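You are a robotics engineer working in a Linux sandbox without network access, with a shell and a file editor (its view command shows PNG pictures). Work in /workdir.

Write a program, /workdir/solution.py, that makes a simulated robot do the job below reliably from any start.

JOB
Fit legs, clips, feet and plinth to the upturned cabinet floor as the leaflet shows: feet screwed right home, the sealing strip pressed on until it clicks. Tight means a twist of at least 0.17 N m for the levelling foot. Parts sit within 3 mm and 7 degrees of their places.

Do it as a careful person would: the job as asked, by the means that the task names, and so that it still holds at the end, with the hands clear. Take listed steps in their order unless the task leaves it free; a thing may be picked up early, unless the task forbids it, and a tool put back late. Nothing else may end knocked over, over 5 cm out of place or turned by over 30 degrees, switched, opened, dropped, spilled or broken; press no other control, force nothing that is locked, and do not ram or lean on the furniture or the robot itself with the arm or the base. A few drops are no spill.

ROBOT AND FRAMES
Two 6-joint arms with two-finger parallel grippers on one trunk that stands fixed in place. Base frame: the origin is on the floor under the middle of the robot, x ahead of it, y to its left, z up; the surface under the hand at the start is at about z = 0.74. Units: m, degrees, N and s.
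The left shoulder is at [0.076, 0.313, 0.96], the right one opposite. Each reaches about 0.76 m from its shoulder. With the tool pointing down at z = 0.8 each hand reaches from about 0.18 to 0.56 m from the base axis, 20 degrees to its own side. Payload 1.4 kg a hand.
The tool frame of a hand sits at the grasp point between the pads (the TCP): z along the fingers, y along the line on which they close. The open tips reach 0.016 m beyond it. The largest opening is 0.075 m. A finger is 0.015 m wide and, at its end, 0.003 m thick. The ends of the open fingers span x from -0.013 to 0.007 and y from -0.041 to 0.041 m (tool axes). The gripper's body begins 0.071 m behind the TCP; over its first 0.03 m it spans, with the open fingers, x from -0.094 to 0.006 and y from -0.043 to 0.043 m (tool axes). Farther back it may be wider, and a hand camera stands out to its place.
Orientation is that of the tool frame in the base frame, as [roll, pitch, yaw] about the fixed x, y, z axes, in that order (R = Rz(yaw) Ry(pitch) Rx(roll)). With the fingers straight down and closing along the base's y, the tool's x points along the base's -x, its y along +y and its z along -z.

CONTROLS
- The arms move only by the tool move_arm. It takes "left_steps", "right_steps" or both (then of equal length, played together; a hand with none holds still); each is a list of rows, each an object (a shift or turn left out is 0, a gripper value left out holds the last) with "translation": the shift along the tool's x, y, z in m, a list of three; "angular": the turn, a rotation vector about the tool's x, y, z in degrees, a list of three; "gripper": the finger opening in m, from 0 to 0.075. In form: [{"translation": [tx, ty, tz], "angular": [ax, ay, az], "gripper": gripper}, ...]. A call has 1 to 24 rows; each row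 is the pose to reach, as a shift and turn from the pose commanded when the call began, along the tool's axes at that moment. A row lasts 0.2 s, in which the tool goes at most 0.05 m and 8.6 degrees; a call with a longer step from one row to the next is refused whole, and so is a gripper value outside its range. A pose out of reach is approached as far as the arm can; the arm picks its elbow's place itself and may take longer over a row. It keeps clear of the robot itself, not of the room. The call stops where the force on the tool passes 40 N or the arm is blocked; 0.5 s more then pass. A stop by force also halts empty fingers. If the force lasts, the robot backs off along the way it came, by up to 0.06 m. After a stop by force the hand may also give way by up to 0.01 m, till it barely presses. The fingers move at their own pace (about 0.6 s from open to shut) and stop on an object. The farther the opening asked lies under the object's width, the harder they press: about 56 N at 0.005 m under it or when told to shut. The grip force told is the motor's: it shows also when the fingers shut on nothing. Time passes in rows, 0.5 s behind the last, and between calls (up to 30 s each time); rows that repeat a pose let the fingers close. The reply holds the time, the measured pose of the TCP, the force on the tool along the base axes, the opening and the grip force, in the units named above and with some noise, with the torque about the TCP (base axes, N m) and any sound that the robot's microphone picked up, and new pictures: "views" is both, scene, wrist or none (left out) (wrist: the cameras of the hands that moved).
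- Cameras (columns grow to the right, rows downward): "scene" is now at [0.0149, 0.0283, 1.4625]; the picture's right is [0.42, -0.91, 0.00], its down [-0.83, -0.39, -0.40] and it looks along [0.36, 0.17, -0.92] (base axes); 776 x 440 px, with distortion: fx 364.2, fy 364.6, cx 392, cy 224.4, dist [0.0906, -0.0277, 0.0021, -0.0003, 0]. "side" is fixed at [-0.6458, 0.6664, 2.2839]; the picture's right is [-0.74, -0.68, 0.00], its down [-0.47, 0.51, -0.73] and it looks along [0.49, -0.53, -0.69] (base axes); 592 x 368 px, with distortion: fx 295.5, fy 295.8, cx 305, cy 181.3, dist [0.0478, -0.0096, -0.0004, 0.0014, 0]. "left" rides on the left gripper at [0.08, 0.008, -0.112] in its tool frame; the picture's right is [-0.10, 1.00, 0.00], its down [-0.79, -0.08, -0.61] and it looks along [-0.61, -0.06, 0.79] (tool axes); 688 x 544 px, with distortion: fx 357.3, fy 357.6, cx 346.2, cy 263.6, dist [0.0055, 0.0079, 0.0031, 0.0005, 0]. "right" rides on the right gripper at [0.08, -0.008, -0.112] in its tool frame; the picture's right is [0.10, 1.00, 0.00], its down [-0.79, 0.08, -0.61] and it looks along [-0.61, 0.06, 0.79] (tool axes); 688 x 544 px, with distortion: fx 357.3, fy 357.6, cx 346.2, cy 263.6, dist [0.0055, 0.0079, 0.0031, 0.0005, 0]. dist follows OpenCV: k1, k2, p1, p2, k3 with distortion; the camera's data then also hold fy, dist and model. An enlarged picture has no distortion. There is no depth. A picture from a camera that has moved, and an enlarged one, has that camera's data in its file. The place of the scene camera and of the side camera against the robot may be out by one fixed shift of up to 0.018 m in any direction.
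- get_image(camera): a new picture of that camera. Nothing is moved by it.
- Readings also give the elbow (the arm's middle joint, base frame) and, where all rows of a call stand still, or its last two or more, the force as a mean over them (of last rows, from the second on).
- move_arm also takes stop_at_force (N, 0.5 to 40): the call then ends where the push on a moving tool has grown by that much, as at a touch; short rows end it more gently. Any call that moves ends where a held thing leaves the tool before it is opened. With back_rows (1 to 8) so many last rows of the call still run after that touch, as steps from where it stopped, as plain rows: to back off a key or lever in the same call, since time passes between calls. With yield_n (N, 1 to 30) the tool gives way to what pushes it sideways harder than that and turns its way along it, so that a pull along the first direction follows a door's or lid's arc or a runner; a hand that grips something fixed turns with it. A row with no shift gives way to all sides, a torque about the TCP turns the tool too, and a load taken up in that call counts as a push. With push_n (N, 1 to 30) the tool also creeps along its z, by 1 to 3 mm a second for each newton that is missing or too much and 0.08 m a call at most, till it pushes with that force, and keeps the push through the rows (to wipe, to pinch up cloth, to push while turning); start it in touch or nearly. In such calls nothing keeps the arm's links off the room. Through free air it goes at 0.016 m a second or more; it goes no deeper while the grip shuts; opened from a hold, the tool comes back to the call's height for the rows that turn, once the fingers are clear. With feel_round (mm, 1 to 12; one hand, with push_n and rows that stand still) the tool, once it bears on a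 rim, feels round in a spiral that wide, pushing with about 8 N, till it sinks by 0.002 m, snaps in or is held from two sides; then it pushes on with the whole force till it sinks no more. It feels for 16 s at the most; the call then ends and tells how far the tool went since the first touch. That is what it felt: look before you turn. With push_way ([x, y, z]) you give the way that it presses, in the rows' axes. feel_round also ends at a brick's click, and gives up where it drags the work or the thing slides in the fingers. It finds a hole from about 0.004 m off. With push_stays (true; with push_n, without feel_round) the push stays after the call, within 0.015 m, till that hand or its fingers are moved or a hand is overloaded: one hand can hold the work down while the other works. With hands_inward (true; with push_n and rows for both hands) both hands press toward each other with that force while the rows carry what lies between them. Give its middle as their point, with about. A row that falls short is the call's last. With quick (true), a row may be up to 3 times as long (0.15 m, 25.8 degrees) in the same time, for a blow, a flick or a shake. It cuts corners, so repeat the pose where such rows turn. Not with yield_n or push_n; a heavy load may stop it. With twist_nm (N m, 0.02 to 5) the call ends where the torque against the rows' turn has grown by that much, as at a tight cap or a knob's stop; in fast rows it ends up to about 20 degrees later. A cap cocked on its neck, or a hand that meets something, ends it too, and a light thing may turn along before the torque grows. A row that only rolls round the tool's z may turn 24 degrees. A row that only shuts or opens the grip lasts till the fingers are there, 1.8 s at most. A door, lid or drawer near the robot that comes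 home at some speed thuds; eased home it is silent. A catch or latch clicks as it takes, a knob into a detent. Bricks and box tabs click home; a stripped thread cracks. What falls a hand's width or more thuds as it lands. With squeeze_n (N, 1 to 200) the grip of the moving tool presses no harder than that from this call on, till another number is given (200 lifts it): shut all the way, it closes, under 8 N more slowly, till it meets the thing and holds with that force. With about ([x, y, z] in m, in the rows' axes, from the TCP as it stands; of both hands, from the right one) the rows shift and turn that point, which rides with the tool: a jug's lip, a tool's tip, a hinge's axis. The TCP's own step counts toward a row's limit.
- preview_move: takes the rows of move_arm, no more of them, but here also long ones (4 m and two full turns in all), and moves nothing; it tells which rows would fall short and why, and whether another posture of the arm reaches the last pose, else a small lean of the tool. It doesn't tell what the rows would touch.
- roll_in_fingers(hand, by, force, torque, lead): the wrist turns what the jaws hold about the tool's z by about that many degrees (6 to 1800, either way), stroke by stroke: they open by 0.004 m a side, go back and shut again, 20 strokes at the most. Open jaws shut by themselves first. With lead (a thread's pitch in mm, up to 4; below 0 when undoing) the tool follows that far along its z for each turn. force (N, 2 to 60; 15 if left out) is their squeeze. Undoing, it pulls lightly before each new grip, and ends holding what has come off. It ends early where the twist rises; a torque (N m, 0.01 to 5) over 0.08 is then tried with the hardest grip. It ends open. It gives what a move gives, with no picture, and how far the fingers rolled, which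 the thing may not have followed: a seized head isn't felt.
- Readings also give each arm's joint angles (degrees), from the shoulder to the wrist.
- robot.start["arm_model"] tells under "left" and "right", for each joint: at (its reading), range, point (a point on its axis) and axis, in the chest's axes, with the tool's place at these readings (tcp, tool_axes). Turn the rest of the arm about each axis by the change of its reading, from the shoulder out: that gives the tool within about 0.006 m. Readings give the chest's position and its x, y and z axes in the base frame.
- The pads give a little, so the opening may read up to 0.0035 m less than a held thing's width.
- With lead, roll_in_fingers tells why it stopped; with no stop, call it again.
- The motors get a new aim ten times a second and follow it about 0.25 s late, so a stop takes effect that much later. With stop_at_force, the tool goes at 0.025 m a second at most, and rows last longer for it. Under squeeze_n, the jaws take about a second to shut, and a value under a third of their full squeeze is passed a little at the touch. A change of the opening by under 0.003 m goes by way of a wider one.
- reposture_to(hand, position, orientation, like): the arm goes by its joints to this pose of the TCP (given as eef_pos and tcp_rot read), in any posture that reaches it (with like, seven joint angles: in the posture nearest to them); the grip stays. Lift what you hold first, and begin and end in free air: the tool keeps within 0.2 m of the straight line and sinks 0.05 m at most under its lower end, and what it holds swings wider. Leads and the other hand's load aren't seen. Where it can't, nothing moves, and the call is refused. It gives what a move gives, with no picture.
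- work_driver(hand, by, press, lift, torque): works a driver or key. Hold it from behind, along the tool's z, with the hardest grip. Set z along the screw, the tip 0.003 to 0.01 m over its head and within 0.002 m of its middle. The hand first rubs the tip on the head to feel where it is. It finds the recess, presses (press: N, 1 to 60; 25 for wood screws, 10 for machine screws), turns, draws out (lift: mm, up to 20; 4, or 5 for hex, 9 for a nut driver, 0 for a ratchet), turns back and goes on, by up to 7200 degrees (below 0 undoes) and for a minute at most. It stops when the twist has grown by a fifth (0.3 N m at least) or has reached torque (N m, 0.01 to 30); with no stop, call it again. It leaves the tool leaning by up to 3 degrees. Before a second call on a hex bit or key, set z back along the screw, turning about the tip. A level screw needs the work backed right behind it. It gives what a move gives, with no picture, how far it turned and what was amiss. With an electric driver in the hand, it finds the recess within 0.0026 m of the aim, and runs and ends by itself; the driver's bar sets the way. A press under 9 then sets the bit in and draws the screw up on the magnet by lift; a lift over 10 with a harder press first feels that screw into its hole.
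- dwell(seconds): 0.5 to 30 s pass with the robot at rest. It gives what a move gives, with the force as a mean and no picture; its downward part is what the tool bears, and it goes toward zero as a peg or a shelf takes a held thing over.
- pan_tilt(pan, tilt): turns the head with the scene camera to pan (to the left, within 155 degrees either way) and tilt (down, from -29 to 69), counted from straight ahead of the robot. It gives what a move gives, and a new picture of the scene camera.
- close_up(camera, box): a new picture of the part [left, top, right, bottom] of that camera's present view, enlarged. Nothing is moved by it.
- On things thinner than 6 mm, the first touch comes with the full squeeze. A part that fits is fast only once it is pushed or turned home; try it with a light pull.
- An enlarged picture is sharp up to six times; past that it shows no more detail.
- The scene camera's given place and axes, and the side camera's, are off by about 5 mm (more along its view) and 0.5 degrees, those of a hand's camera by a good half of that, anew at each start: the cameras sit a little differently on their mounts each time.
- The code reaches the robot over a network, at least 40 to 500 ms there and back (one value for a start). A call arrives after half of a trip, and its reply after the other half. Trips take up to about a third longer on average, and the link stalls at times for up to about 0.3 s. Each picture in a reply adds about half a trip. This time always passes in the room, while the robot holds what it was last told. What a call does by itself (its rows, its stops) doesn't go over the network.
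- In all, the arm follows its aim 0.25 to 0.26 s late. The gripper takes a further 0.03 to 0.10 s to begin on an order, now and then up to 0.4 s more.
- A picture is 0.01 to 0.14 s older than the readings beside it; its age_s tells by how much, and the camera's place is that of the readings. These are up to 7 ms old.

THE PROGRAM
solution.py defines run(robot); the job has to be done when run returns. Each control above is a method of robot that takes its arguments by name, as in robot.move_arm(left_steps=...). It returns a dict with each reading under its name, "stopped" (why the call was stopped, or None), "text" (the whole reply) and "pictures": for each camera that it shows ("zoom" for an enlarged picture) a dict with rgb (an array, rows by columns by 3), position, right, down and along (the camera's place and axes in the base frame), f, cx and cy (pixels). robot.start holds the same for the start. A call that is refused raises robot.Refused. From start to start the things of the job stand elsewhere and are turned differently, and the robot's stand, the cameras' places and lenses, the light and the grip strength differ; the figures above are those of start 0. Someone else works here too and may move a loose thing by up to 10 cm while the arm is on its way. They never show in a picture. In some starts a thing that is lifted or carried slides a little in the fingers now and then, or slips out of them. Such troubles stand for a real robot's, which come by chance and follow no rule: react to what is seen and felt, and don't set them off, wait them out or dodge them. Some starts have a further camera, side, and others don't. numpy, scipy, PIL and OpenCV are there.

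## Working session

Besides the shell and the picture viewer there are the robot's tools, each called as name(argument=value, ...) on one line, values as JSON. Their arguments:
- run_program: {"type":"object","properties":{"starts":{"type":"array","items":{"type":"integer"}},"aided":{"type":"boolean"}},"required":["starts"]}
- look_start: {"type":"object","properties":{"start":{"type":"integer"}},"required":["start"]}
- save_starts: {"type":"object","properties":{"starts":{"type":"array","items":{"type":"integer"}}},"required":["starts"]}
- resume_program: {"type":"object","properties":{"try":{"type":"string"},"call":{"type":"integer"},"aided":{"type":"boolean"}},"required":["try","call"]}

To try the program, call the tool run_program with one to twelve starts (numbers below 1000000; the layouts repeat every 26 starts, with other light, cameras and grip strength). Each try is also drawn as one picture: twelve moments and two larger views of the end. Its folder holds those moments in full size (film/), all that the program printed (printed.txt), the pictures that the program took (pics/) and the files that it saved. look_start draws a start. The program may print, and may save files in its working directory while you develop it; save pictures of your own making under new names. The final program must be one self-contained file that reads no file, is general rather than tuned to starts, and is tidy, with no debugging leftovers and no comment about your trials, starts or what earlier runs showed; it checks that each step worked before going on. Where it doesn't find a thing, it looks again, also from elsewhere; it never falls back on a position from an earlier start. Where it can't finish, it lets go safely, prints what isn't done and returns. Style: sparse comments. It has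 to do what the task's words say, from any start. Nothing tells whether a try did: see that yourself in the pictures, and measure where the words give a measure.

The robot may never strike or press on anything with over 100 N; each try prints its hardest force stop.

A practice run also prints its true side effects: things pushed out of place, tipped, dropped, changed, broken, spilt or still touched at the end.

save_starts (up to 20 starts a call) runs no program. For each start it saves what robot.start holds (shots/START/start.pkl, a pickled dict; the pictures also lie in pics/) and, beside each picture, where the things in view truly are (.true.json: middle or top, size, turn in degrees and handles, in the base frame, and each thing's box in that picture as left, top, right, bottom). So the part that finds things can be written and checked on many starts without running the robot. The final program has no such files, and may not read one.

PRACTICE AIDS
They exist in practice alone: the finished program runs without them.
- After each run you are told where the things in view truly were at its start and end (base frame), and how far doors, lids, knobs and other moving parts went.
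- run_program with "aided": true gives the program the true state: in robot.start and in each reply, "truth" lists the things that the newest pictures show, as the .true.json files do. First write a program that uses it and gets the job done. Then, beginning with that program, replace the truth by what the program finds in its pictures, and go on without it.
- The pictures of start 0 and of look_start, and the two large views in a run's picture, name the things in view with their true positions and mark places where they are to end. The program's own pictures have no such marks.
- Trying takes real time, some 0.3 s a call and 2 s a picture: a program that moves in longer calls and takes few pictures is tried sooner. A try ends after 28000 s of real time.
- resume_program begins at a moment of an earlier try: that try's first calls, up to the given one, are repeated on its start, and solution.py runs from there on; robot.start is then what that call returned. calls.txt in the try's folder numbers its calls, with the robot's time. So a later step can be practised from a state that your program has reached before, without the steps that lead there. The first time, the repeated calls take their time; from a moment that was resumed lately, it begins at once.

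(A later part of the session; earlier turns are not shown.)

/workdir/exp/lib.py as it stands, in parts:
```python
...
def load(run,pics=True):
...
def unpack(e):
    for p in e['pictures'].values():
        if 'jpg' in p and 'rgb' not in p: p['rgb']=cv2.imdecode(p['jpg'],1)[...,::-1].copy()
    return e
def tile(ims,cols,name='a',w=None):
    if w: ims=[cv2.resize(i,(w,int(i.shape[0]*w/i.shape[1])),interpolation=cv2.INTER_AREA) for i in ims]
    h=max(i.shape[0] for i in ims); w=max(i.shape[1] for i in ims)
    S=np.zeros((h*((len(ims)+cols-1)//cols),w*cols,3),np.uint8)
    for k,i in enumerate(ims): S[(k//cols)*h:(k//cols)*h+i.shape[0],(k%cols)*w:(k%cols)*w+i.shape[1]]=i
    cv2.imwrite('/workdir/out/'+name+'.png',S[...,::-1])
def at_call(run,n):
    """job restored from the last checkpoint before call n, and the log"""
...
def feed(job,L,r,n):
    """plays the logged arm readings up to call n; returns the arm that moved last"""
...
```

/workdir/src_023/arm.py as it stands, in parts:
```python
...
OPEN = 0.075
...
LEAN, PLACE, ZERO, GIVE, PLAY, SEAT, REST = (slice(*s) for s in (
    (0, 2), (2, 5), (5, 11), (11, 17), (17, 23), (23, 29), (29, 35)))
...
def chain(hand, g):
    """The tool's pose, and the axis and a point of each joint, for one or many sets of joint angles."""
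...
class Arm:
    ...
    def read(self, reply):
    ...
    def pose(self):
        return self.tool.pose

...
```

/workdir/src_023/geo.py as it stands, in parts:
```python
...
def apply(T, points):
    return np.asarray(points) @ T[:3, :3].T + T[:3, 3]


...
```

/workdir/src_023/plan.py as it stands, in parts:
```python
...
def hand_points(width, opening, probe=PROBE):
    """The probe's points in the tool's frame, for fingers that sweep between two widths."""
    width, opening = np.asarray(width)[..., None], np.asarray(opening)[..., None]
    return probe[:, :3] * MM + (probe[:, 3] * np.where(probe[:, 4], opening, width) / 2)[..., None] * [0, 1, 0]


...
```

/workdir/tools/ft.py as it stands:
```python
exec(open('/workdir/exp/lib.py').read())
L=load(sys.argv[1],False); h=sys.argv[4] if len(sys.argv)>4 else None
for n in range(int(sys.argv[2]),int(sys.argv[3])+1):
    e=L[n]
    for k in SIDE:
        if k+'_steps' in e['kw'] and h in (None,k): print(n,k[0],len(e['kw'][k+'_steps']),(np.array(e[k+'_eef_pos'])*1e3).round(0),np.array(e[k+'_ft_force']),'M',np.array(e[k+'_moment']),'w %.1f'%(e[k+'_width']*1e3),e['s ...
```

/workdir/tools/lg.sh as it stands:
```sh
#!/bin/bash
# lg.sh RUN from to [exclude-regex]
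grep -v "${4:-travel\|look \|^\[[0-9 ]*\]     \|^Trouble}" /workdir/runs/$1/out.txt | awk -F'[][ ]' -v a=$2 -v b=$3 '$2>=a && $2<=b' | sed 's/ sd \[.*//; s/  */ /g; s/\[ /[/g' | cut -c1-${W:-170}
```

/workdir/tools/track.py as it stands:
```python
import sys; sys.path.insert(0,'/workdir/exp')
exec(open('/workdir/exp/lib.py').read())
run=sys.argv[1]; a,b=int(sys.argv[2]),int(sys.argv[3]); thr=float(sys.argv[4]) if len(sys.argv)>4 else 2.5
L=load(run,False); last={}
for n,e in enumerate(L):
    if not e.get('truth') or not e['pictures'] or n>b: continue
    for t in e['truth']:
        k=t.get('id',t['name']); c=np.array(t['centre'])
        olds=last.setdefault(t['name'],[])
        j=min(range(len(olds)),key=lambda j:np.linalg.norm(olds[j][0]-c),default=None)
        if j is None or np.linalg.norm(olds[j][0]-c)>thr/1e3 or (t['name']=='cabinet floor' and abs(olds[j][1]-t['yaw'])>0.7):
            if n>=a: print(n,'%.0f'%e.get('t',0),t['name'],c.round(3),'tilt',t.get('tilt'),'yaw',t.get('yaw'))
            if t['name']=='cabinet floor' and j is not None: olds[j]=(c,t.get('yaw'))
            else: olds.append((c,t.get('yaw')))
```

```bash
cd /workdir; cat src/plan.py
```

```text
# ---------------------------------------------------------------- grasps and paths

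def hand_probe():
    """Points on the hand: place (mm), the finger they ride on, how far open, and the room they need (mm)."""
    rows = []
    heights, *outline = np.array(FINGER[::-1]).T
    for z in (14.7, 7, -3, -15, -28, -42, -55, -69):
        a, b, thick = (np.interp(z, heights, part) for part in outline)
        for x, side in itertools.product(np.linspace(a, b, int((b - a) / (7 - z / 8)) + 2), (-1, 1)):
            need = max(0, -z / 10)
            rows += [(x, 0, z, side, 0, need), (x, side * min(thick, 3 + 3 * (x - a)), z, side, 1, need)]
    for x, y in itertools.product(np.linspace(-94, 8, 6), np.linspace(-1, 1, 5)):
        rows += [(x, 45 * y, -69, 0, 0, 8), (x, 62 * y, -102, 0, 0, 10)]
    for z, t in itertools.product((-125, -160, -195), np.arange(6) * math.pi / 3):
        rows.append((-44 + 36 * math.cos(t), 36 * math.sin(t), z, 0, 0, 12))
    rows += [(x, y, z, 0, 0, 8) for x, y, z in itertools.product((64, 98), (-22, 0, 22), (-96, -130))]
    rows += [(x, 0, -118, 0, 0, 10) for x in (20, 42)]
    return np.array(rows, float)


PROBE = hand_probe()
NEED = PROBE[:, 5] * MM
PLAY_ROOM = 0.012
TIP = np.array([0, 0, 0.0147])


def hand_points(width, opening, probe=PROBE):
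    """The probe's points in the tool's frame, for fingers that sweep between two widths."""
    width, opening = np.asarray(width)[..., None], np.asarray(opening)[..., None]
    return probe[:, :3] * MM + (probe[:, 3] * np.where(probe[:, 4], opening, width) / 2)[..., None] * [0, 1, 0]


@functools.lru_cache(None)
def surface(shape, step=0.012):
    """Points along the edges of a shape, and across it."""
    points = np.concatenate([shape.lines[:, :3], shape.corners, shape.centres])
    return points[np.unique((points / step).round(), axis=0, return_index=True)[1]]


def fewest(costs, count):
    order = np.argsort(costs)[:count]
    return order[np.isfinite(costs[order])]


class Grasps:
    """Ways to hold a part: the tool's pose in the part's frame, the width between the pads, and a cost.
    The hand, so far open, may start askew of that pose; the part then turns to it as the fingers shut."""

    def __init__(self, poses, widths, costs, starts, openings):
        self.poses, self.widths, self.costs, self.starts, self.openings = poses, widths, costs, starts, openings

    def __getitem__(self, index):
        return Grasps(*(values[index] for values in vars(self).values()))

    def __add__(self, other):
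        return Grasps(*map(np.concatenate, zip(vars(self).values(), vars(other).values())))

    def dearer(self, costs):
        return Grasps(self.poses, self.widths, self.costs + costs, self.starts, self.openings)

    def best(self, count, chance=0):
        return self[fewest(self.costs + chance * DICE.random(len(self.costs)), count)]

    def play(self, shape):
        """The room between the open fingers and the part; 0 where the hand, open or shut, would be in its way."""
        solids = Solids([Frame(np.eye(4), None, shape)])
        shut, wide = (solids.distance(carried(poses, hand_points(widths, widths)).reshape(-1, 3), 0.01).reshape(-1, len(PROBE))
                      for poses, widths in ((self.poses, self.widths + 0.002), (self.starts, self.openings)))
        return wide.min(1).clip(0) * (shut > np.where(PROBE[:, 3], 0, 0.004)).all(1)


def grasp_table(rows):
    """Grasps from rows of: a spot between the pads, the hand's turn and tilt, the TCP's depth short of it, width, cost."""
    rows = np.array(rows, float)
    turn, tilt, depth, width, cost = rows.T[3:]
    poses = np.tile(np.eye(4), (len(rows), 1, 1))
    poses[:, :3, :3] = Rotation.from_euler('yz', np.column_stack([180 - tilt, turn]), degrees=True).as_matrix()
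    poses[:, :3, 3] = (rows[:, :3] - depth[:, None] * poses[:, :3, 2]) * MM
    return Grasps(poses, width * MM, cost, poses.copy(), width * MM + PLAY_ROOM)


@functools.lru_cache(None)
def usual_grasps(shape):
    every, turns, tilts = itertools.product, range(0, 360, 15), range(-180, 180, 15)

    def slant(tilt):
        return (math.sin(math.radians(tilt)) / 0.8) ** 2

    if shape is LEG:
        rows = [(0, 0, 66, turn, tilt, depth, 27.8, depth / 12 + (tilt / 70) ** 2)
                for turn, tilt, depth in every(turns, tilts, (1, 8)) if abs(tilt) <= (135 if depth > 1 else 60)]
    elif shape is CLIP:
        rows = [(0, -5.65 * ends, z, turn, tilt, 7, 40 + 11.3 * ends, ends + abs(z - 10) / 5 + slant(tilt))
                for (turn, ends), tilt, z in every(((0, 1), (90, 0), (180, 1), (270, 0)), range(-180, 180, 10), (3, 6, 8, 10, 12, 14, 17))]
    elif shape is FOOT:
        rows = [(0, 0, z, turn, tilt, depth, 49, (min(abs(tilt), 90) / 70) ** 2 + (z - 24) / 2)
                for turn, tilt, (z, depth) in every(turns, tilts, ((24, 3), (26, 8))) if z == 24 or abs(tilt) < 90]
        rows += [(0, 0, 10, turn, tilt, 8, 36.1, 1) for turn, tilt in every(turns, tilts) if abs(tilt) >= 135]
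    elif shape is PLINTH:
        rows = [(x, -8, z, turn, tilt, 0, 16, (x / 50) ** 2 + slant(tilt))
                for turn, tilt, x, z in every((0, 180), tilts, range(-135, 136, 15), (14, 86)) if (abs(tilt) <= 90) == (z > 50)]
    else:
        rows = [(x, 0, z, turn, tilt, 9, 22.6, (x / 70) ** 2 + abs(z - 7) / 4 + slant(tilt))
                for turn, tilt, x, z in every((0, 180), tilts, range(-100, 101, 25), (5, 7, 9))]
    grasps = grasp_table(rows)
    return grasps[grasps.play(shape) > 0]


@functools.lru_cache(None)
def alike(shape):
    """Which usual grasp each one becomes when the part is turned to where it looks the same."""
    poses = usual_grasps(shape).poses
    tree = KDTree(poses.reshape(-1, 16))
    return np.array([tree.query((same @ poses).reshape(-1, 16))[1] for same in SAME[shape]])


# Where else a part can be pinched: a box of spots, the hand's turns, the width, whether that is a square's, the skew.
ROUND = range(0, 360, 2)
PINCHES = {
    LEG: [((0, 0, 50), (0, 0, 78), ROUND, 27.8, 0, 5), ((0, 0, 85), (0, 0, 91), ROUND, 21.7, 0, 4),
          ((0, 0, 24), (0, 0, 40), ROUND, 30, 1, 5), ((0, 0, 6), (0, 0, 13), ROUND, 22.1, 1, 5)],
    CLIP: [((0, -12, 7), (0, 12, 13), (90, 270), 40, 0, 9), ((-3, -5.65, 7), (3, -5.65, 13), (0, 180), 51.3, 0, 7)],
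    FOOT: [((0, 0, 23), (0, 0, 25), ROUND, 49, 0, 5), ((0, 0, 6), (0, 0, 13), ROUND, 36.1, 0, 5)],
    PLINTH: [((-140, -8, z - 6), (140, -8, z + 6), (0, 180), 16, 0, 2) for z in (16, 84)]
    + [((x, 5, 22), (x, 7, 52), (90, 270), 29.2, 0, 3) for x in (-105, 105)],
    STRIP: [((-120, 0, 6), (120, 0, 8), (0, 180), 22.6, 0, 3)]}


def odd_grasps(part, terrain, seed):
    """Many more grasps, for a part that is hard to get at: those from above whose fingertips are free."""
    dice, rows, skews, count = np.random.default_rng(seed), [], [], 120000 // len(PINCHES[part.shape])
    for low, high, turns, width, square, skew in PINCHES[part.shape]:
        spots, turn, depth = dice.uniform(low, high, (count, 3)), dice.choice(turns, count), dice.uniform(0, 16, count)
        lever = np.linalg.norm(spots * MM - part.shape.middle, axis=1) / part.shape.radius
        skews.append(dice.normal(0, skew, (count, 3)) * [1, 0, 1])
        cornered = square * abs(np.sin(np.radians(2 * turn)))
        cost = 3 + (depth / 10) ** 4 + 6 * lever ** 2 + 6 * cornered ** 2 + (skews[-1] ** 2).sum(1) / skew ** 2 / 3
        rows.append(np.column_stack([spots, turn, dice.uniform(-180, 180, count), depth, width * np.sqrt(1 + cornered), cost]))
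    grasps = grasp_table(np.concatenate(rows))
    grasps.starts[:, :3, :3] = grasps.poses[:, :3, :3] @ Rotation.from_rotvec(np.concatenate(skews), True).as_matrix()
    grasps.starts[:, :3, 3] += 0.008 * (grasps.poses - grasps.starts)[:, :3, 2]
    grasps.openings = grasps.widths + dice.uniform(0.005, 0.02, len(grasps.widths))
    grasps = grasps[grasps.starts[:, :3, 2] @ part.pose[2, :3] < 0]
    tips = carried(part.pose @ grasps.starts, hand_points(grasps.widths, grasps.openings, PROBE[PROBE[:, 2] > 14]))
    return grasps[(terrain.height(tips) < tips[..., 2]).all(1)]


class Terrain:
    """The height of all that stands on the table, also widened by each of several margins."""

    CELL, CORNER, SIZE = 0.002, np.array([-0.2, -0.75]), np.array([560, 880])
    MARGINS = np.array([0, 1, 2, 3, 5, 7, 10, 14]) * CELL

    def __init__(self, bodies, overhead):
        self.overhead = Solids(overhead)
        height = np.full(self.SIZE, TABLE_Z, np.float32)
        for body in bodies:
            T = body.pose
            for planes, (_, corners) in zip(body.shape.planes @ inv(T), body.shape.solids):
                cells = self.cells(apply(T, corners))
                (x0, y0), (x1, y1) = cells.min(0), cells.max(0) + 1
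                x, y = (self.CORNER[i] + self.CELL * np.arange(a, b) for i, (a, b) in enumerate(((x0, x1), (y0, y1))))
                top, bottom = 9.0, -9.0
                for a, b, c, d in planes[planes[:, :3].any(1)]:
                    level = (0.0004 - d - a * x[:, None] - b * y) / (c if abs(c) > 1e-6 else 1e-6)
                    top, bottom = (top, np.maximum(bottom, level)) if c < -1e-6 else (np.minimum(top, level), bottom)
                np.maximum(height[x0:x1, y0:y1], np.where(top > bottom, top, 0), out=height[x0:x1, y0:y1])
        layers = [height]
        for step in range(1, 15):
            height = cv2.dilate(height, cv2.getStructuringElement(cv2.MORPH_RECT if step % 2 else cv2.MORPH_CROSS, (3, 3)))
            if np.isclose(self.MARGINS, step * self.CELL).any():
                layers.append(height)
        self.layers = np.stack(layers, -1)

    def cells(self, points):
        return np.clip(np.rint((points[..., :2] - self.CORNER) / self.CELL).astype(int), 0, self.SIZE - 1)

    def height(self, points, layer=0):
        cells = self.cells(points)
        return self.layers[cells[..., 0], cells[..., 1], layer]

    def room(self, points, need):
        """The least level room round each set of points beyond what they need; below 0 where they touch."""
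        free = (self.height(points, slice(None)) < (points[..., 2] - need - 0.0015)[..., None]).sum(-1)
        return np.minimum((np.append(-0.004, self.MARGINS)[free] - need).min(-1), self.headroom(points))

    def headroom(self, points):
        """The least room that each set of points keeps from the walls and the robot itself."""
        return self.overhead.distance(points.reshape(-1, 3), 0.06).reshape(points.shape[:-1]).min(-1, initial=1) - 0.022


def way_out(poses):
    """The direction in which the open hand leaves a grasp: upward between the pads' planes, or backward."""
    closing = poses[..., :3, 1]
    up = UP - closing * closing[..., 2:]
    return unit(np.where(abs(closing[..., 2:]) < 0.5, up, -poses[..., :3, 2]))


def pose_costs(arm, poses, widths, openings, terrain, rise):
    """How awkward each tool pose is for the arm; infinite where it is out of reach or touches something."""
    out = way_out(poses)
    raised = poses.copy()
    raised[:, :3, 3] += rise * out
    g, room = arm.roughly(poses)
    room = np.minimum(room, arm.roughly(raised)[1] + 2)
    gazing_off = np.clip(poses[:, 2, :3] @ [-0.61, 0, 0.79] + 0.6, 0, 0.6)
    costs = np.where(room > 3, 12 / np.maximum(room, 3) + (g[:, 4] / 1.2) ** 2 + 6 * gazing_off, np.inf)
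    some = np.flatnonzero(room > 3)
    for chunk in np.array_split(some, len(some) // 400 + 1):
        points = carried(poses[chunk], hand_points(widths[chunk], openings[chunk]))
        free = terrain.room(points, NEED)
        slanted = np.flatnonzero((out[chunk, 2] < 0.98) & (free >= 0))
        for share in (0.4, 1.0):
            moved = points[slanted] + share * rise * out[chunk][slanted, None]
            free[slanted] = np.minimum(free[slanted], terrain.room(moved, NEED))
        costs[chunk] += np.where(free >= 0, 0.008 / np.maximum(free, 0.0007), np.inf)
    return costs


def find_path(arm, goal, terrain, load=None, opening=OPEN):
    """Joint goals that lead to the goal clear of the terrain, and how deep the best way still cuts in."""
    points, start = hand_points(opening, opening)[::2], arm.goal
    berth = np.full(len(points), 0.035)
    if load is not None:
        points = np.concatenate([points, held := apply(load.local, surface(load.shape))])
        berth = np.append(berth, 0.03 + 0.17 * np.linalg.norm(held, axis=1))

    def cut(path):
        steps = np.concatenate([np.linspace(a, b, int(abs(b - a).max() / 0.05) + 2) for a, b in zip(path, path[1:])])
        poses, _, joints = chain(arm.hand, steps + arm.errors[ZERO])
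        spots = carried(arm.base @ poses, points)
        links = np.concatenate([joints[:, 2:5], (joints[:, 2:3] + joints[:, 3:4]) / 2], 1) - 0.04 * UP
        depth = np.maximum((terrain.height(spots, 4) + 0.01 - spots[..., 2]).max(1),
                           (terrain.height(links, 7) - links[..., 2]).max(1))
        close = np.maximum((terrain.height(spots, 7) + berth - spots[..., 2]).max(1), 0)
        headroom = np.minimum(terrain.headroom(spots), terrain.headroom(links[:, 1:3] + 0.04 * UP) - 0.03)
        depth = np.maximum(depth, 0.01 - headroom)
        hard = np.maximum((terrain.height(spots, 1) - spots[..., 2]).max(1), -headroom - 0.01).clip(0)
        return (300 * np.clip(depth, 0, 0.03).sum() + 30 * np.minimum(close, 0.05).sum() + 20 * (hard > 0).sum()
                + np.maximum(spots[..., 2].min(1) - 0.92, 0).sum() * (load is not None)), hard.max()

    def raised(g, rise, back):
        T = chain(arm.hand, g)[0]
        higher, room = inverse(arm.hand, shifted(T, rise * UP - back * unit((T[:3, 3] - root(arm.hand)) * [1, 1, 0])))
        return higher if room > 1 else g - [0, 2.2 * rise, 0, 0, 0, 0]

    paths = [[start, goal]]
    for rise, back in ((0.04, 0), (0.08, 0), (0.08, 0.06), (0.14, 0.03), (0.2, 0.08)):
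        first, last = raised(start, rise, back), raised(goal, rise, back)
        paths += [[start, first, goal], [start, last, goal], [start, first, last, goal],
                  [start, raised((start + goal) / 2, rise, back), goal],
                  [start, first, raised((start + goal) / 2, rise + 0.04, back + 0.03), last, goal]]

    def length(path):
        return np.linalg.norm(np.diff(path, axis=0) * [1.5, 1.5, 1.5, 0.7, 0.7, 0.5], axis=1).sum()

    def detour(path):
        i = DICE.integers(1, len(path))
        via = path[i - 1] + DICE.random() * (path[i] - path[i - 1]) + DICE.normal(0, 0.4 * DICE.random(), 6)
        return path[:i] + [np.clip(via, LOW + 0.03, HIGH - 0.03)] + path[i + (i < len(path) - 1 and DICE.random() < 0.5):]

    least, depth, best = np.inf, 0, None
    for _ in range(15):
        for path in sorted(paths, key=length):
            if length(path) < least:
                cost, deep = cut(path)
                if length(path) + cost < least:
                    least, depth, best = length(path) + cost, deep, path
        if depth <= 0:
            break
        paths = [detour(best) for _ in range(40)]
    return best[1:], depth


def viewpoints(arm, points, worth, distance, terrain, solids, clear=0.03):
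    """The tool poses from which the hand's camera sees the most worth of these points, each with its score."""
    count = 4000
    aims = points[DICE.choice(len(points), count, p=worth / worth.sum())]
    back = unit(UP + DICE.normal(size=(count, 3)) * [0.45, 0.45, 0])
    right = unit(np.cross(DICE.normal(size=(count, 3)), back))
    cameras = np.tile(np.eye(4), (count, 1, 1))
    cameras[:, :3, :3] = np.stack([right, np.cross(right, back), -back], -1) @ rx(-19)
    cameras[:, :3, 3] = aims + back * distance * DICE.uniform(0.85, 1.2, (count, 1))
    g, room = arm.roughly(cameras @ arm.tool.local)
    good = np.flatnonzero(room > 8)
    spots = carried(cameras[good] @ arm.tool.local, hand_points(OPEN, OPEN)[::2])
    good = good[(terrain.room(spots, clear) > -clear + 0.02) & (terrain.headroom(spots) > 0.02)]
    if not len(good):
        return []
    q = carried(np.linalg.inv(cameras[good]), points)
    u, v = q[..., 0] / np.maximum(q[..., 2], 0.01), q[..., 1] / np.maximum(q[..., 2], 0.01)
    seen = (abs(u) < 0.85) & (abs(v) < 0.62) & (v < -0.2 + 2 * np.maximum(abs(u) - 0.3, 0))
    sharp = np.minimum(distance / np.linalg.norm(q, axis=-1), 1) ** 2
    fresh = np.minimum(np.linalg.norm(cameras[good, :3, 3] - arm.camera.pose[:3, 3], axis=1) / 0.12, 1)
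    scores = (seen * sharp) @ worth * fresh / (1 + 0.1 * np.linalg.norm(g[good] - arm.goal, axis=1))
    options = []
    for i in np.argsort(-scores)[:60]:
        sight = points - cameras[good[i], :3, 3]
        open_view = seen[i] & (solids.cast(cameras[good[i], :3, 3], unit(sight))[0] > np.linalg.norm(sight, axis=1) - 0.01)
        options.append((scores[i] * (open_view @ worth) / (seen[i] @ worth + 1e-9), cameras[good[i]] @ arm.tool.local))
    return sorted(options, key=lambda option: -option[0])
```

```bash
cd /workdir; cat > tools/tx.py <<'E'
import sys
exec(open('/workdir/exp/lib.py').read())
L=load(sys.argv[1],False)
for n in map(int,sys.argv[2:]):
    e=L[n]; print('---',n,e['call'],{k:(v if not k.endswith('steps') else len(v)) for k,v in e['kw'].items()})
    if 'refused' in e: print(e['refused']); continue
    print('\n'.join(l[:330] for l in e['text'].split('\n') if not l.startswith(('left_','right_','chest','head','truth','t:')) or 'joint' in l))
E
python3 tools/tx.py 024_start15 137 138 139 140 142 143
```

```text
--- 137 move_arm {'left_steps': 12, 'views': 'wrist'}
left_joint angles: [71.4, 64.7, 0.0, 48.0, 47.9, 102.5, -76.8]
right_joint angles: [-9.7, -1.2, 0.0, 100.9, 80.3, 89.3, 5.0]
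left joints allow a turn about the tool's z of: [40.0, 0.0]
--- 138 move_arm {'left_steps': 8, 'views': 'wrist'}
left_joint angles: [71.5, 65.3, 0.0, 44.6, 50.8, 106.0, -81.7]
left hand out of reach, approached as far as the arm can: row 2 (row 2: the arm would meet the other arm; short by 0.019 m and 7.0 degrees)
right_joint angles: [-9.7, -1.1, 0.0, 100.9, 80.3, 89.3, 5.0]
left joints allow a turn about the tool's z of: [30.0, 0.0]
--- 139 move_arm {'left_steps': 2}
left_joint angles: [71.5, 65.3, 0.0, 44.6, 51.0, 106.0, -81.9]
right_joint angles: [-9.7, -1.1, 0.0, 100.9, 80.3, 89.3, 5.1]
left joints allow a turn about the tool's z of: [30.0, 0.0]
--- 140 move_arm {'left_steps': 4}
left_joint angles: [71.8, 66.0, 0.0, 39.2, 56.4, 106.8, -82.2]
left hand out of reach, approached as far as the arm can: row 3 (row 3: the arm would meet the other arm; short by 0.004 m and 0.0 degrees)
right_joint angles: [-9.7, -1.1, 0.0, 100.9, 80.3, 89.4, 5.1]
left joints allow a turn about the tool's z of: [30.0, 0.0]
--- 142 move_arm {'left_steps': 4}
left_joint angles: [71.9, 65.0, 0.0, 37.4, 60.0, 107.0, -82.9]
right_joint angles: [-9.7, -1.1, 0.0, 100.9, 80.3, 89.4, 5.1]
left joints allow a turn about the tool's z of: [30.0, 0.0]
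--- 143 reposture_to {'hand': 'left', 'position': [0.3238, -0.21669999999999998, 0.8661000000000002], 'orientation': [159.79999999999998, -13.799999999999994, 30.299999999999986], 'like': [71.9, 65.0, 0.0, 37.4, 60.0, 107.0, -82.9]}
left_joint angles: [71.9, 65.0, 0.0, 37.4, 60.0, 106.9, -82.8]
right_joint angles: [-9.7, -1.1, 0.0, 100.9, 80.3, 89.4, 5.1]
```

```bash
cd /workdir; W=200 tools/lg.sh 024_start24 30 110 | head -70; python3 tools/track.py 024_start24 0 247 | head -30
```

```text
[35 100] entry [0.04 -0.73 0.23] F [-0.8 0. 0.1]
[36 102] stage 8 [0. 0. 0.] [-0.56 0.31 8.21] F [0. -0.1 0.2] M [-0.02 0.03 0.01] 
[37 103] stage -3 [0. 0. 0.] [0.31 0.4 -0.96] F [-1.9 0.2 13.3] M [-0.15 -0.06 -0.03] 
[40 108] refit leg 0.87 31 score 46 [-0.71 -0.2 0.17 0.06 -0.35 -0.16]
[40 108] FITTED leg truth: d [0. -0. 0.] tilt 0/0
[40 108] FETCH leg [0.29 0.02 0.8 ] left cost 4.0 truth: d [-1. -0. 0.] tilt 0/0
[41 112] examine leg q 1.71 ev 0.80 moved [-0.27 -0.8 -0.39] 1 deg truth: d [-1. 1. 1.] tilt 0/1
[41 112] plan left cost 4.0 grasp [0. 0. 67.] w 28/40 tilt in part 0 world 1 take 3.1
[42 116] examine leg q 1.57 ev 0.56 moved [-0.26 0.51 -0.17] 1 deg truth: d [-1. 0. 1.] tilt 0/0
[47 124] at [-0.24 -0.19 -0.14 1.16 0.66 1.14] [-0.3 0.2 -0.5]
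[48 125] shut 26.6 of 27.8 59.7 [0.1 0.6 2.7]
[49 127] refit leg 0.84 61 score 49 [-0.28 0.94 -0.25 -1.38 -1.69 1.38]
[49 127] DELIVER leg left [('insert', 0.8), ('insert', 1.9), ('insert', 1.9)]
[62 141] overview ['0.85 193', '0.98 64', '1.00 76'] [0.35 0.28 0.74] -89.48092270952466
[62 141] REPORT cpu 37 extent [0.11 -0.35 0.94 0.9 ] missing {}
[62 141] FETCH leg [0.4 0.43 0.77] left cost 13.1 truth: d [1. 1. -1.] tilt 78/76
[63 156] examine leg q 1.43 ev 0.70 moved [0.24 1.49 -1.63] 4 deg truth: d [-0. 0. 1.] tilt 78/79
[64 161] examine leg q 1.52 ev 0.84 moved [-0.14 -0.14 -0.08] 2 deg truth: d [-1. -0. 1.] tilt 78/78
[64 161] plan left cost 13.6 grasp [-7.15 -1.01 42.09] w 34/49 tilt in part 52 world 29 take 5.4
[65 167] examine leg q 1.55 ev 0.87 moved [0.15 0.27 0.23] 1 deg truth: d [-1. -1. 0.] tilt 78/77
[71 175] at [-0.13 0.02 -0.26 0.49 -0.65 0.32] [0.4 0. 0.3]
[72 177] shut 29.9 of 33.9 59.8 [-1.3 -0.8 0. ]
[73 180] refit leg 0.66 29 score 8 [3.39 0.2 -5.33 -1.41 2.29 -0.65]
[73 180] refit leg 0.62 29 score 6 [3.15 -0.27 -6.36 -0.64 1.91 -0.74]
[73 180] refit leg 0.76 37 score 20 [3.03 0.44 -13.99 -3.39 2.98 0.16]
[73 180] refit leg 0.58 53 score 16 [2.86 -2.19 -9.18 0.01 4.37 0.35]
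[73 180] refit leg 0.15 55 score -40 [1.6 -5.15 0.52 4.66 3.69 6.33]
[73 180] refit leg 0.24 49 score -38 [-2.87 -1.95 32.91 -3.86 2.51 0.08]
[73 180] refit leg 0.55 29 score -10 [2.92 -7.79 -1.38 -1.37 -0.04 3.17]
[73 180] refit leg 0.25 57 score -36 [1.25 -6.66 -10.68 3.22 0.4 2.48]
[73 180] refit leg 0.11 54 score -52 [1.47 -1.82 -9.94 1.25 2.66 3.21]
[73 180] DELIVER leg left [('insert', inf), ('insert', inf), ('insert', inf), ('set_down', 73.4), ('hand_over', 25.0)]
[74 186] refit leg 0.80 50 score 44 [0.23 -0.05 -6.27 -0.05 0.55 0.49]
[75 191] refit leg 0.44 41 score 32 [-0.06 1.25 0.24 -1.37 0.06 -0.07]
[79 196] reach [-0.29 -0.51 -0.05 -2.11 0.43 -0.81] [-9.5 -8.4 1.3]
[80 197] shut 27.2 of 27.8 60.2 [-11. -10. 0.3]
[84 207] refit leg 0.36 1 score -14 [-0.62 -1.08 2.09 1.54 -0.91 -0.64]
[84 207] refit leg 0.36 1 score -14 [-0.62 -1.08 2.09 1.54 -0.91 -0.64]
[84 207] refit leg 0.23 0 score -40 [-0.43 -0.26 0.44 0.46 -0.51 -0.2 ]
[84 207] refit leg 0.24 1 score -43 [-0.24 -0.53 0.84 0.55 0.23 -0.73]
[84 207] refit leg 0.28 1 score -21 [-0.57 0.2 -5.04 0.02 -0.38 0.76]
[84 207] refit leg 0.33 0 score -18 [0.5 1.11 4.51 -1.11 0.19 0.57]
[84 207] refit leg 0.40 0 score -8 [-1.93 0.17 4.59 -0.07 -2.07 0.31]
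[84 207] refit leg 0.33 0 score -21 [-0.38 0.62 3.62 -1.66 -0.33 -0.26]
[84 207] refit leg 0.20 0 score -44 [-0.37 -1.2 5.52 2. -0.59 0.86]
[84 207] TROUBLE the leg is not seen in the hand <- advance:2180 deliver:2325 hand_over:2372 check_load:1880
[99 223] overview ['0.88 194', '0.99 68', '1.00 76'] [0.35 0.28 0.74] -89.48323803462125
0 0 cabinet floor [0.34 0.26 0.76] tilt 0 yaw -90.0
0 0 cabinet leg [0.4  0.42 0.77] tilt 78 yaw 87.0
0 0 plinth clip [0.2  0.58 0.76] tilt 0 yaw -17.0
0 0 cabinet leg [0.39 0.07 0.8 ] tilt 0 yaw -60.0
0 0 plinth clip [0.18 0.02 0.76] tilt 0 yaw 15.0
0 0 cabinet leg [0.25 0.47 0.77] tilt 94 yaw -64.0
0 0 cabinet leg [0.28 0.   0.8 ] tilt 0 yaw 145.0
0 0 plinth [0.33 0.65 0.8 ] tilt 0 yaw 180.0
0 0 levelling foot [0.52 0.59 0.76] tilt 0 yaw 129.0
0 0 levelling foot [0.48 0.02 0.77] tilt 0 yaw -165.0
0 0 levelling foot [0.33 0.74 0.76] tilt 0 yaw -150.0
0 0 levelling foot [ 0.29 -0.21  0.76] tilt 0 yaw -70.0
0 0 sealing strip [ 0.26 -0.12  0.76] tilt 0 yaw -176.0
0 0 parts board [ 0.32 -0.05  0.76] tilt 0 yaw -90.0
0 0 parts board [0.33 0.57 0.76] tilt 0 yaw -90.0
10 19 leaflet [0.61 0.3  0.87] tilt 0 yaw -92.0
27 87 cabinet leg [0.39 0.07 0.84] tilt 0 yaw -60.0
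28 91 cabinet leg [0.42 0.42 0.85] tilt 1 yaw 0.0
31 96 cabinet leg [0.42 0.36 0.84] tilt 1 yaw 1.0
40 108 cabinet leg [0.42 0.36 0.81] tilt 0 yaw 1.0
49 127 cabinet leg [0.28 0.   0.84] tilt 0 yaw 145.0
50 132 cabinet leg [0.36 0.33 0.77] tilt 94 yaw 135.0
73 180 cabinet leg [0.4  0.42 0.86] tilt 80 yaw 148.0
74 186 cabinet leg [ 0.42 -0.02  1.02] tilt 56 yaw 71.0
84 207 cabinet leg [ 0.43 -0.01  1.02] tilt 53 yaw 72.0
95 0 cabinet leg [ 0.5  -0.47  0.74] tilt 94 yaw -96.0
134 339 cabinet leg [0.25 0.47 0.81] tilt 94 yaw -63.0
135 345 cabinet leg [0.4  0.03 0.95] tilt 43 yaw -26.0
147 372 cabinet leg [0.23 0.2  0.85] tilt 0 yaw -90.0
150 376 cabinet leg [0.27 0.15 0.84] tilt 2 yaw -90.0
```

View /workdir/runs/024_start24/film.png

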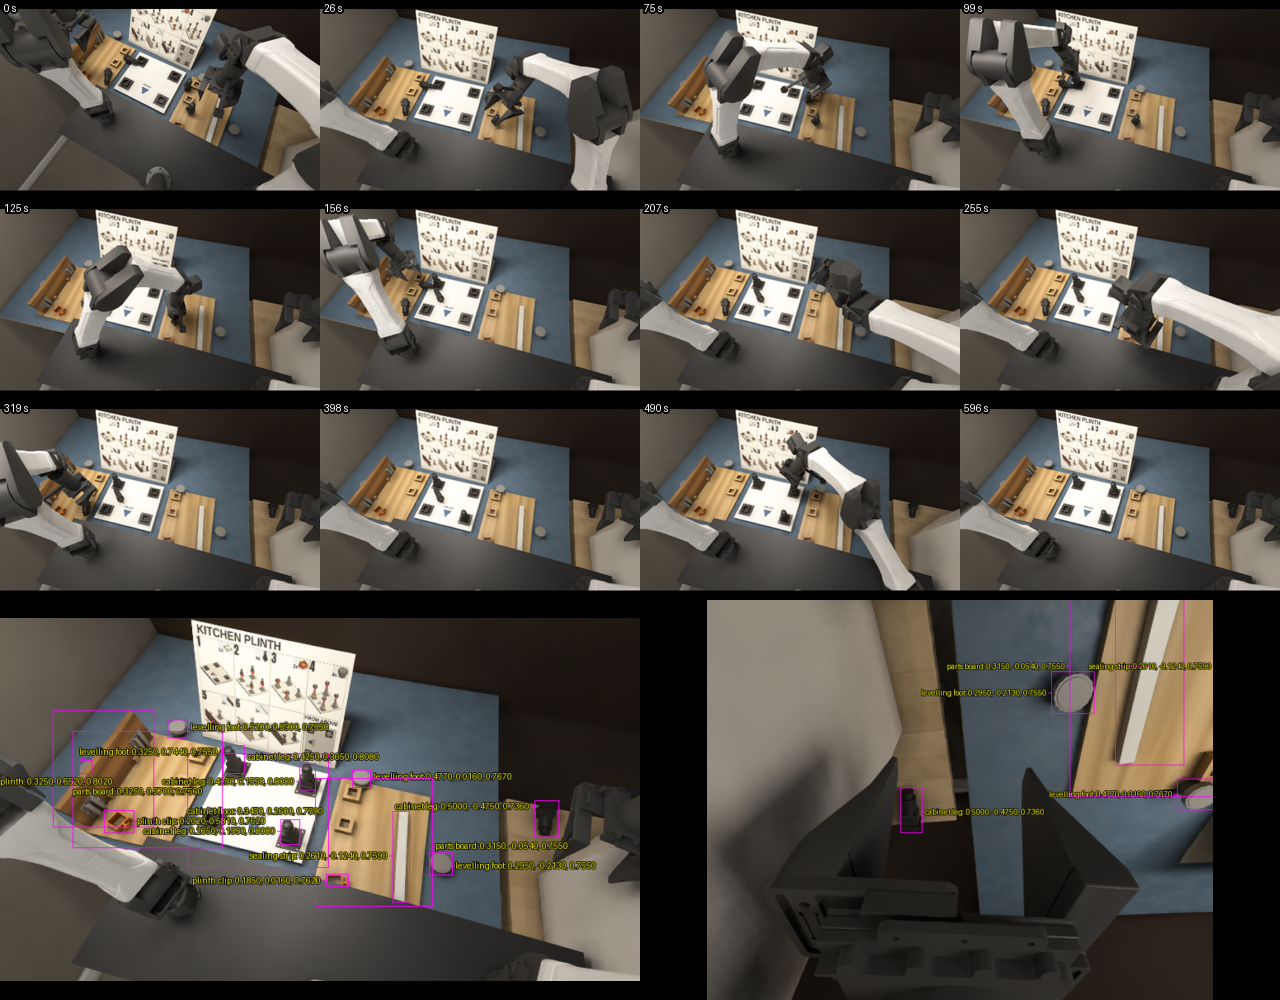

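```bash
cd /workdir; W=170 tools/lg.sh 024_start14 372 400 "look \|^\[[0-9 ]*\]     \|^Trouble"| head -30; python3 tools/ft.py 024_start14 378 402; python3 tools/tx.py 024_start14 382 401 | cut -c1-250
```

```text
[378 892] stroke 9 total 1085 w 48.8 F [1.2 -1. 7.4] M [0.02 0.1 0.47] None 
[380 896] refit foot 1.00 63 score 22 [-0.31 -0.16 -0. -0.19 0.08 -0.61]
[380 896] TIGHT truth: d [1. -1. 0.] tilt 0/0
[380 896] FETCH foot [0.54 0.57 0.76] left cost 6.6 truth: d [-5. -1. -0.] tilt 0/1
[380 896] travel left [0.49 0.6 0.82] 2 cut 0.0
[381 902] examine foot q 1.55 ev 0.97 moved [0.63 -1.59 -0.34] 1 deg truth: d [-6. 1. -0.] tilt 0/2
[381 902] plan left cost 7.2 grasp [-2.83 2.83 32.93] w 49/61 tilt in part 30 world 32 take 4.0
[381 902] travel left [0.54 0.57 0.82] 2 cut 0.0
[382 905] TROUBLE the left arm stopped: stopped in row 7 (left hand): the arm was blocked; the commanded pose is now the measured one <- advance:2186 fetch:2219 travel:16
[388 913] travel left [0.12 0.58 1. ] 2 cut 0.0
[389 915] TROUBLE the left arm stopped: stopped in row 4 (left hand): the arm was blocked; the commanded pose is now the measured one <- take_stock:2168 survey:1781 park:
[395 923] travel left [0.12 0.58 1. ] 2 cut 0.0
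[396 925] TROUBLE the left arm stopped: stopped in row 3 (left hand): the force on the tool passed its limit at 40 N (the readings are from after the stop); the commanded
378 l 2 [419.  11. 871.] [ 1.2 -1.   7.4] M [0.02 0.1  0.47] w 48.8  
379 l 2 [420.  11. 871.] [-1.4  0.1  0.3] M [0.   0.02 0.03] w 65.8  
380 l 7 [420.  10. 911.] [-0.9  0.9 -1.4] M [-0.03  0.03 -0.01] w 65.8  
381 l 21 [482. 611. 827.] [-0.3 -0.3  0.5] M [ 0.01 -0.01  0.  ] w 74.8  
382 l 10 [525. 616. 898.] [1.4 1.3 0. ] M [-0.01 -0.05  0.  ] w 74.8 stopped in row 7 (left hand): the arm was blocked; the commanded pose is now the measured one 
383 l 2 [527. 617. 899.] [1.9 2.8 0.1] M [-0.04  0.01  0.02] w 74.8  
384 l 4 [530. 619. 922.] [ 0.9  0.6 -0.5] M [-0.03 -0.01 -0.02] w 74.8  
386 r 2 [ 264. -343. 1000.] [0.2 0.8 0.4] M [0.02 0.01 0.02] w 74.6  
387 r 4 [ 264. -344. 1019.] [-1.2  0.2 -1.5] M [0.01 0.02 0.02] w 74.6  
389 l 13 [468. 618. 957.] [-0.6 -1.4 -0.4] M [-0.02  0.03  0.  ] w 74.8 stopped in row 4 (left hand): the arm was blocked; the commanded pose is now the measured one 
390 l 2 [469. 618. 958.] [-1.6 -2.6 -0.4] M [ 0.03  0.03 -0.01] w 74.8  
391 l 4 [470. 615. 975.] [-2.2 -2.6 -0.8] M [-0.02  0.05  0.02] w 74.8  
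393 r 2 [ 265. -344. 1019.] [-0.6  0.4 -0.2] M [ 0.04 -0.01 -0.03] w 74.6  
394 r 4 [ 264. -345. 1039.] [-0.7  0.1 -1.9] M [ 0.02 -0.01 -0.03] w 74.6  
396 l 11 [439. 616. 992.] [-1.  -1.9  0.3] M [0.04 0.07 0.01] w 74.8 stopped in row 3 (left hand): the force on the tool passed its limit at 40 N (the readings are from after the stop); the commanded pose is now the measured one 
397 l 2 [443. 615. 990.] [-1.2 -1.4 -0.2] M [0.02 0.02 0.02] w 74.8  
398 l 4 [ 451.  614. 1008.] [-1.7 -1.8 -1.7] M [ 0.03  0.04 -0.02] w 74.8  
400 r 2 [ 265. -344. 1039.] [-0.2  0.3 -0.8] M [0.03 0.01 0.  ] w 74.6  
401 r 4 [ 265. -345. 1040.] [-0.1  0.4 -0.8] M [-0.01  0.    0.01] w 74.6  
402 l 2 [ 450.  614. 1008.] [-0.5  1.1  0.1] M [-0.02 -0.04  0.02] w 74.8  
--- 382 move_arm {'left_steps': 10, 'views': 'wrist'}
left_joint angles: [-46.1, 56.1, 0.0, 51.6, 54.2, 62.2, 85.5]
right_joint angles: [-11.0, -6.4, 0.0, 105.8, 78.0, 91.0, -1.1]
left joints allow a turn about the tool's z of: [40.0, -30.0]
the left forearm leant on something, up to 19 N
stops so far: 1
stopped in row 7 (left hand): the arm was blocked; the commanded pose is now the measured one
--- 401 move_arm {'right_steps': 4}
left_joint angles: [-51.1, 45.4, 0.0, 42.7, 77.9, 65.9, 74.7]
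right_joint angles: [-11.3, -4.9, 0.0, 95.1, 87.1, 91.0, -1.5]
right hand out of reach, approached as far as the arm can: row 1 (row 1: joint 4 at its end (1 is at the shoulder); short by 0.005 m and 0.0 degrees)
right joints allow a turn about the tool's z of: [70.0, -60.0]
stops so far: 3, the hardest at 40 N
```

```bash
cd /workdir; W=170 tools/lg.sh 024_start22 420 440 "look \|^\[[0-9 ]*\]     \|^Trouble"| head -30; python3 tools/ft.py 024_start22 426 438; python3 tools/tx.py 024_start22 428 429 434 | cut -c1-250
```

```text
[425 810] stroke 51 total 1101 w 47.5 F [1.7 -3. 0. ] M [0.11 0.09 0.73] None 
[427 813] refit foot 0.70 9 score 34 [0.48 -0. -0. 0.23 -1.14 0.81]
[427 813] TIGHT truth: d [-0. 0. 0.] tilt 0/0
[427 813] FETCH foot [0.5 0.66 0.75] left cost 6.8 truth: d [-5. -2. 0.] tilt 0/1
[427 813] travel left [0.46 0.68 0.84] 2 cut 0.0
[428 817] examine foot q 1.54 ev 0.80 moved [-0. -0.87 0.26] 1 deg truth: d [-5. -1. -0.] tilt 0/0
[428 817] plan left cost 6.3 grasp [-4.9 2.83 31.66] w 49/61 tilt in part 45 world 45 take 2.2
[428 817] travel left [0.49 0.66 0.82] 2 cut 0.0
[429 820] TROUBLE the left arm stopped: stopped in row 13 (left hand): the arm was blocked; the commanded pose is now the measured one <- advance:2186 fetch:2219 travel:1
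[434 826] TROUBLE the right arm stopped: out of reach <- recover:2535 withdraw:1005 line:962 follow:956 send:926
[436 828] TROUBLE the left arm stopped: stopped in row 4 (left hand): the arm was blocked (forearm on something outside); the commanded pose is now the measured one <- re
426 l 2 [591. 260. 863.] [ 0.5 -0.4 -0.3] M [-0.03  0.02  0.01] w 65.5  
427 l 7 [592. 262. 904.] [ 0.9  1.1 -0.5] M [ 0.01 -0.07 -0.02] w 65.5  
428 l 15 [447. 680. 841.] [-1.4 -1.2  0.8] M [-0.05  0.01  0.01] w 74.5  
429 l 16 [476. 632. 950.] [-2.2 -4.4 -1.9] M [-0.07 -0.03  0.16] w 74.5 stopped in row 13 (left hand): the arm was blocked; the commanded pose is now the measured one 
430 l 2 [474. 632. 956.] [-1.2 -2.3 -0.2] M [-0.06  0.02  0.05] w 74.5  
431 l 5 [472. 630. 980.] [-1.1 -2.   0.4] M [-0.03  0.09 -0.04] w 74.5  
433 r 2 [ 277. -340. 1019.] [-0.8 -0.3  0.3] M [0.02 0.05 0.02] w 75.0  
434 r 4 [ 277. -340. 1021.] [-0.6 -0.1 -1.1] M [-0.01 -0.01  0.01] w 75.0  
435 l 2 [472. 630. 980.] [-0.1 -1.4 -0.2] M [-0.01  0.    0.  ] w 74.5  
436 l 4 [478. 634. 996.] [1.5 1.  0.4] M [ 0.01 -0.01 -0.01] w 74.5 stopped in row 4 (left hand): the arm was blocked (forearm on something outside); the commanded pose is now the measured one 
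437 l 2 [478. 634. 996.] [ 0.7  0.2 -0.5] M [-0.02 -0.02  0.01] w 74.5  
438 l 5 [ 483.  639. 1014.] [1.5 3.2 0.8] M [-0.04  0.17 -0.22] w 74.5  
--- 428 move_arm {'left_steps': 15, 'views': 'wrist'}
left_joint angles: [-52.9, 52.7, 0.0, 65.3, 37.1, 71.2, 38.0]
right_joint angles: [-11.5, 1.7, 0.0, 94.7, 87.0, 88.0, -1.9]
left joints allow a turn about the tool's z of: [160.0, -80.0]
--- 429 move_arm {'left_steps': 16, 'views': 'wrist'}
left_joint angles: [-54.9, 59.7, 0.0, 40.7, 77.3, 44.4, 95.4]
right_joint angles: [-11.5, 1.7, 0.0, 94.7, 87.0, 88.0, -1.9]
left joints allow a turn about the tool's z of: [10.0, -20.0]
the left forearm leant on something, up to 57 N
hardest press of base, trunk or arm so far: 36 N
stops so far: 1
stopped in row 13 (left hand): the arm was blocked; the commanded pose is now the measured one
--- 434 move_arm {'right_steps': 4}
left_joint angles: [-55.1, 61.2, 0.0, 30.7, 86.6, 44.3, 95.3]
right_joint angles: [-11.4, 1.7, 0.0, 94.2, 87.2, 88.0, -1.8]
right hand out of reach, approached as far as the arm can: row 1 (row 1: joint 4 at its end (1 is at the shoulder); short by 0.004 m and 0.0 degrees)
right joints allow a turn about the tool's z of: [70.0, -60.0]
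hardest press of base, trunk or arm so far: 36 N
stops so far: 1
```

```bash
cd /workdir; cat > /tmp/a.py <<'E'
exec(open('/workdir/exp/lib.py').read())
ims=[]
for run,calls in (('024_start14',(381,382,389,396)),('024_start22',(428,429,436))):
    job,L,r=at_call(run,calls[0]); w=job.world
    print(run,'extent',w.extent.ravel(), 'floor', w.floor.pose[:3,3])
    for n in calls:
        feed(job,L,r,n); a=w.arms['left']
        pts=apply(a.base,chain('left',a.g+a.errors[ZERO])[2]); print(n,'joints',pts[2:5].round(3).tolist(),'tcp',a.pose[:3,3], 'hand ymax', apply(a.pose,hand_points(OPEN,OPEN))[:,1].max().round(3))
        for c,p in unpack(L[n])['pictures'].items(): ims.append(p['rgb'])
    for c,p in unpack(L[0])['pictures'].items():
        if c in('side',): ims.append(p['rgb'])
tile(ims,3,w=450)
E
python3 /tmp/a.py; ls runs/024_start14/film runs/024_start22/film | head -30 | tr '\n' ' '
```

```text
024_start14 extent [ 0.26 -0.51  1.08  0.73] floor [0.51 0.12 0.74]
381 joints [[0.206, 0.452, 1.145], [0.351, 0.61, 1.012], [0.374, 0.635, 0.946]] tcp [0.49 0.6  0.82] hand ymax 0.71
382 joints [[0.234, 0.47, 1.105], [0.41, 0.65, 1.088], [0.426, 0.665, 1.018]] tcp [0.53 0.61 0.89] hand ymax 0.733
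389 joints [[0.203, 0.458, 1.142], [0.366, 0.65, 1.159], [0.378, 0.663, 1.087]] tcp [0.47 0.61 0.95] hand ymax 0.732
396 joints [[0.19, 0.454, 1.153], [0.344, 0.648, 1.199], [0.355, 0.661, 1.127]] tcp [0.44 0.61 0.98] hand ymax 0.729
024_start22 extent [ 0.26 -0.46  1.08  0.78] floor [0.48 0.2  0.74]
428 joints [[0.198, 0.487, 1.121], [0.348, 0.679, 1.059], [0.369, 0.705, 0.992]] tcp [0.45 0.68 0.84] hand ymax 0.771
429 joints [[0.202, 0.506, 1.094], [0.35, 0.71, 1.11], [0.353, 0.713, 1.036]] tcp [0.48 0.63 0.94] hand ymax 0.76
436 joints [[0.206, 0.511, 1.082], [0.347, 0.707, 1.155], [0.352, 0.713, 1.082]] tcp [0.48 0.64 0.99] hand ymax 0.763
runs/024_start14/film: 00_0s.png 01_35s.png 02_92s.png 03_135s.png 04_171s.png 05_245s.png 06_309s.png 07_431s.png 08_534s.png 09_742s.png 10_871s.png 11_977s.png  runs/024_start22/film: 00_0s.png 01_39s.png 02_89s.png 03_127s.png 04_158s.png 05_227s.png 06_283s.png 07_378s.png 08_462s.png 09_639s.png 10_755s.png 11_858s.png 
```

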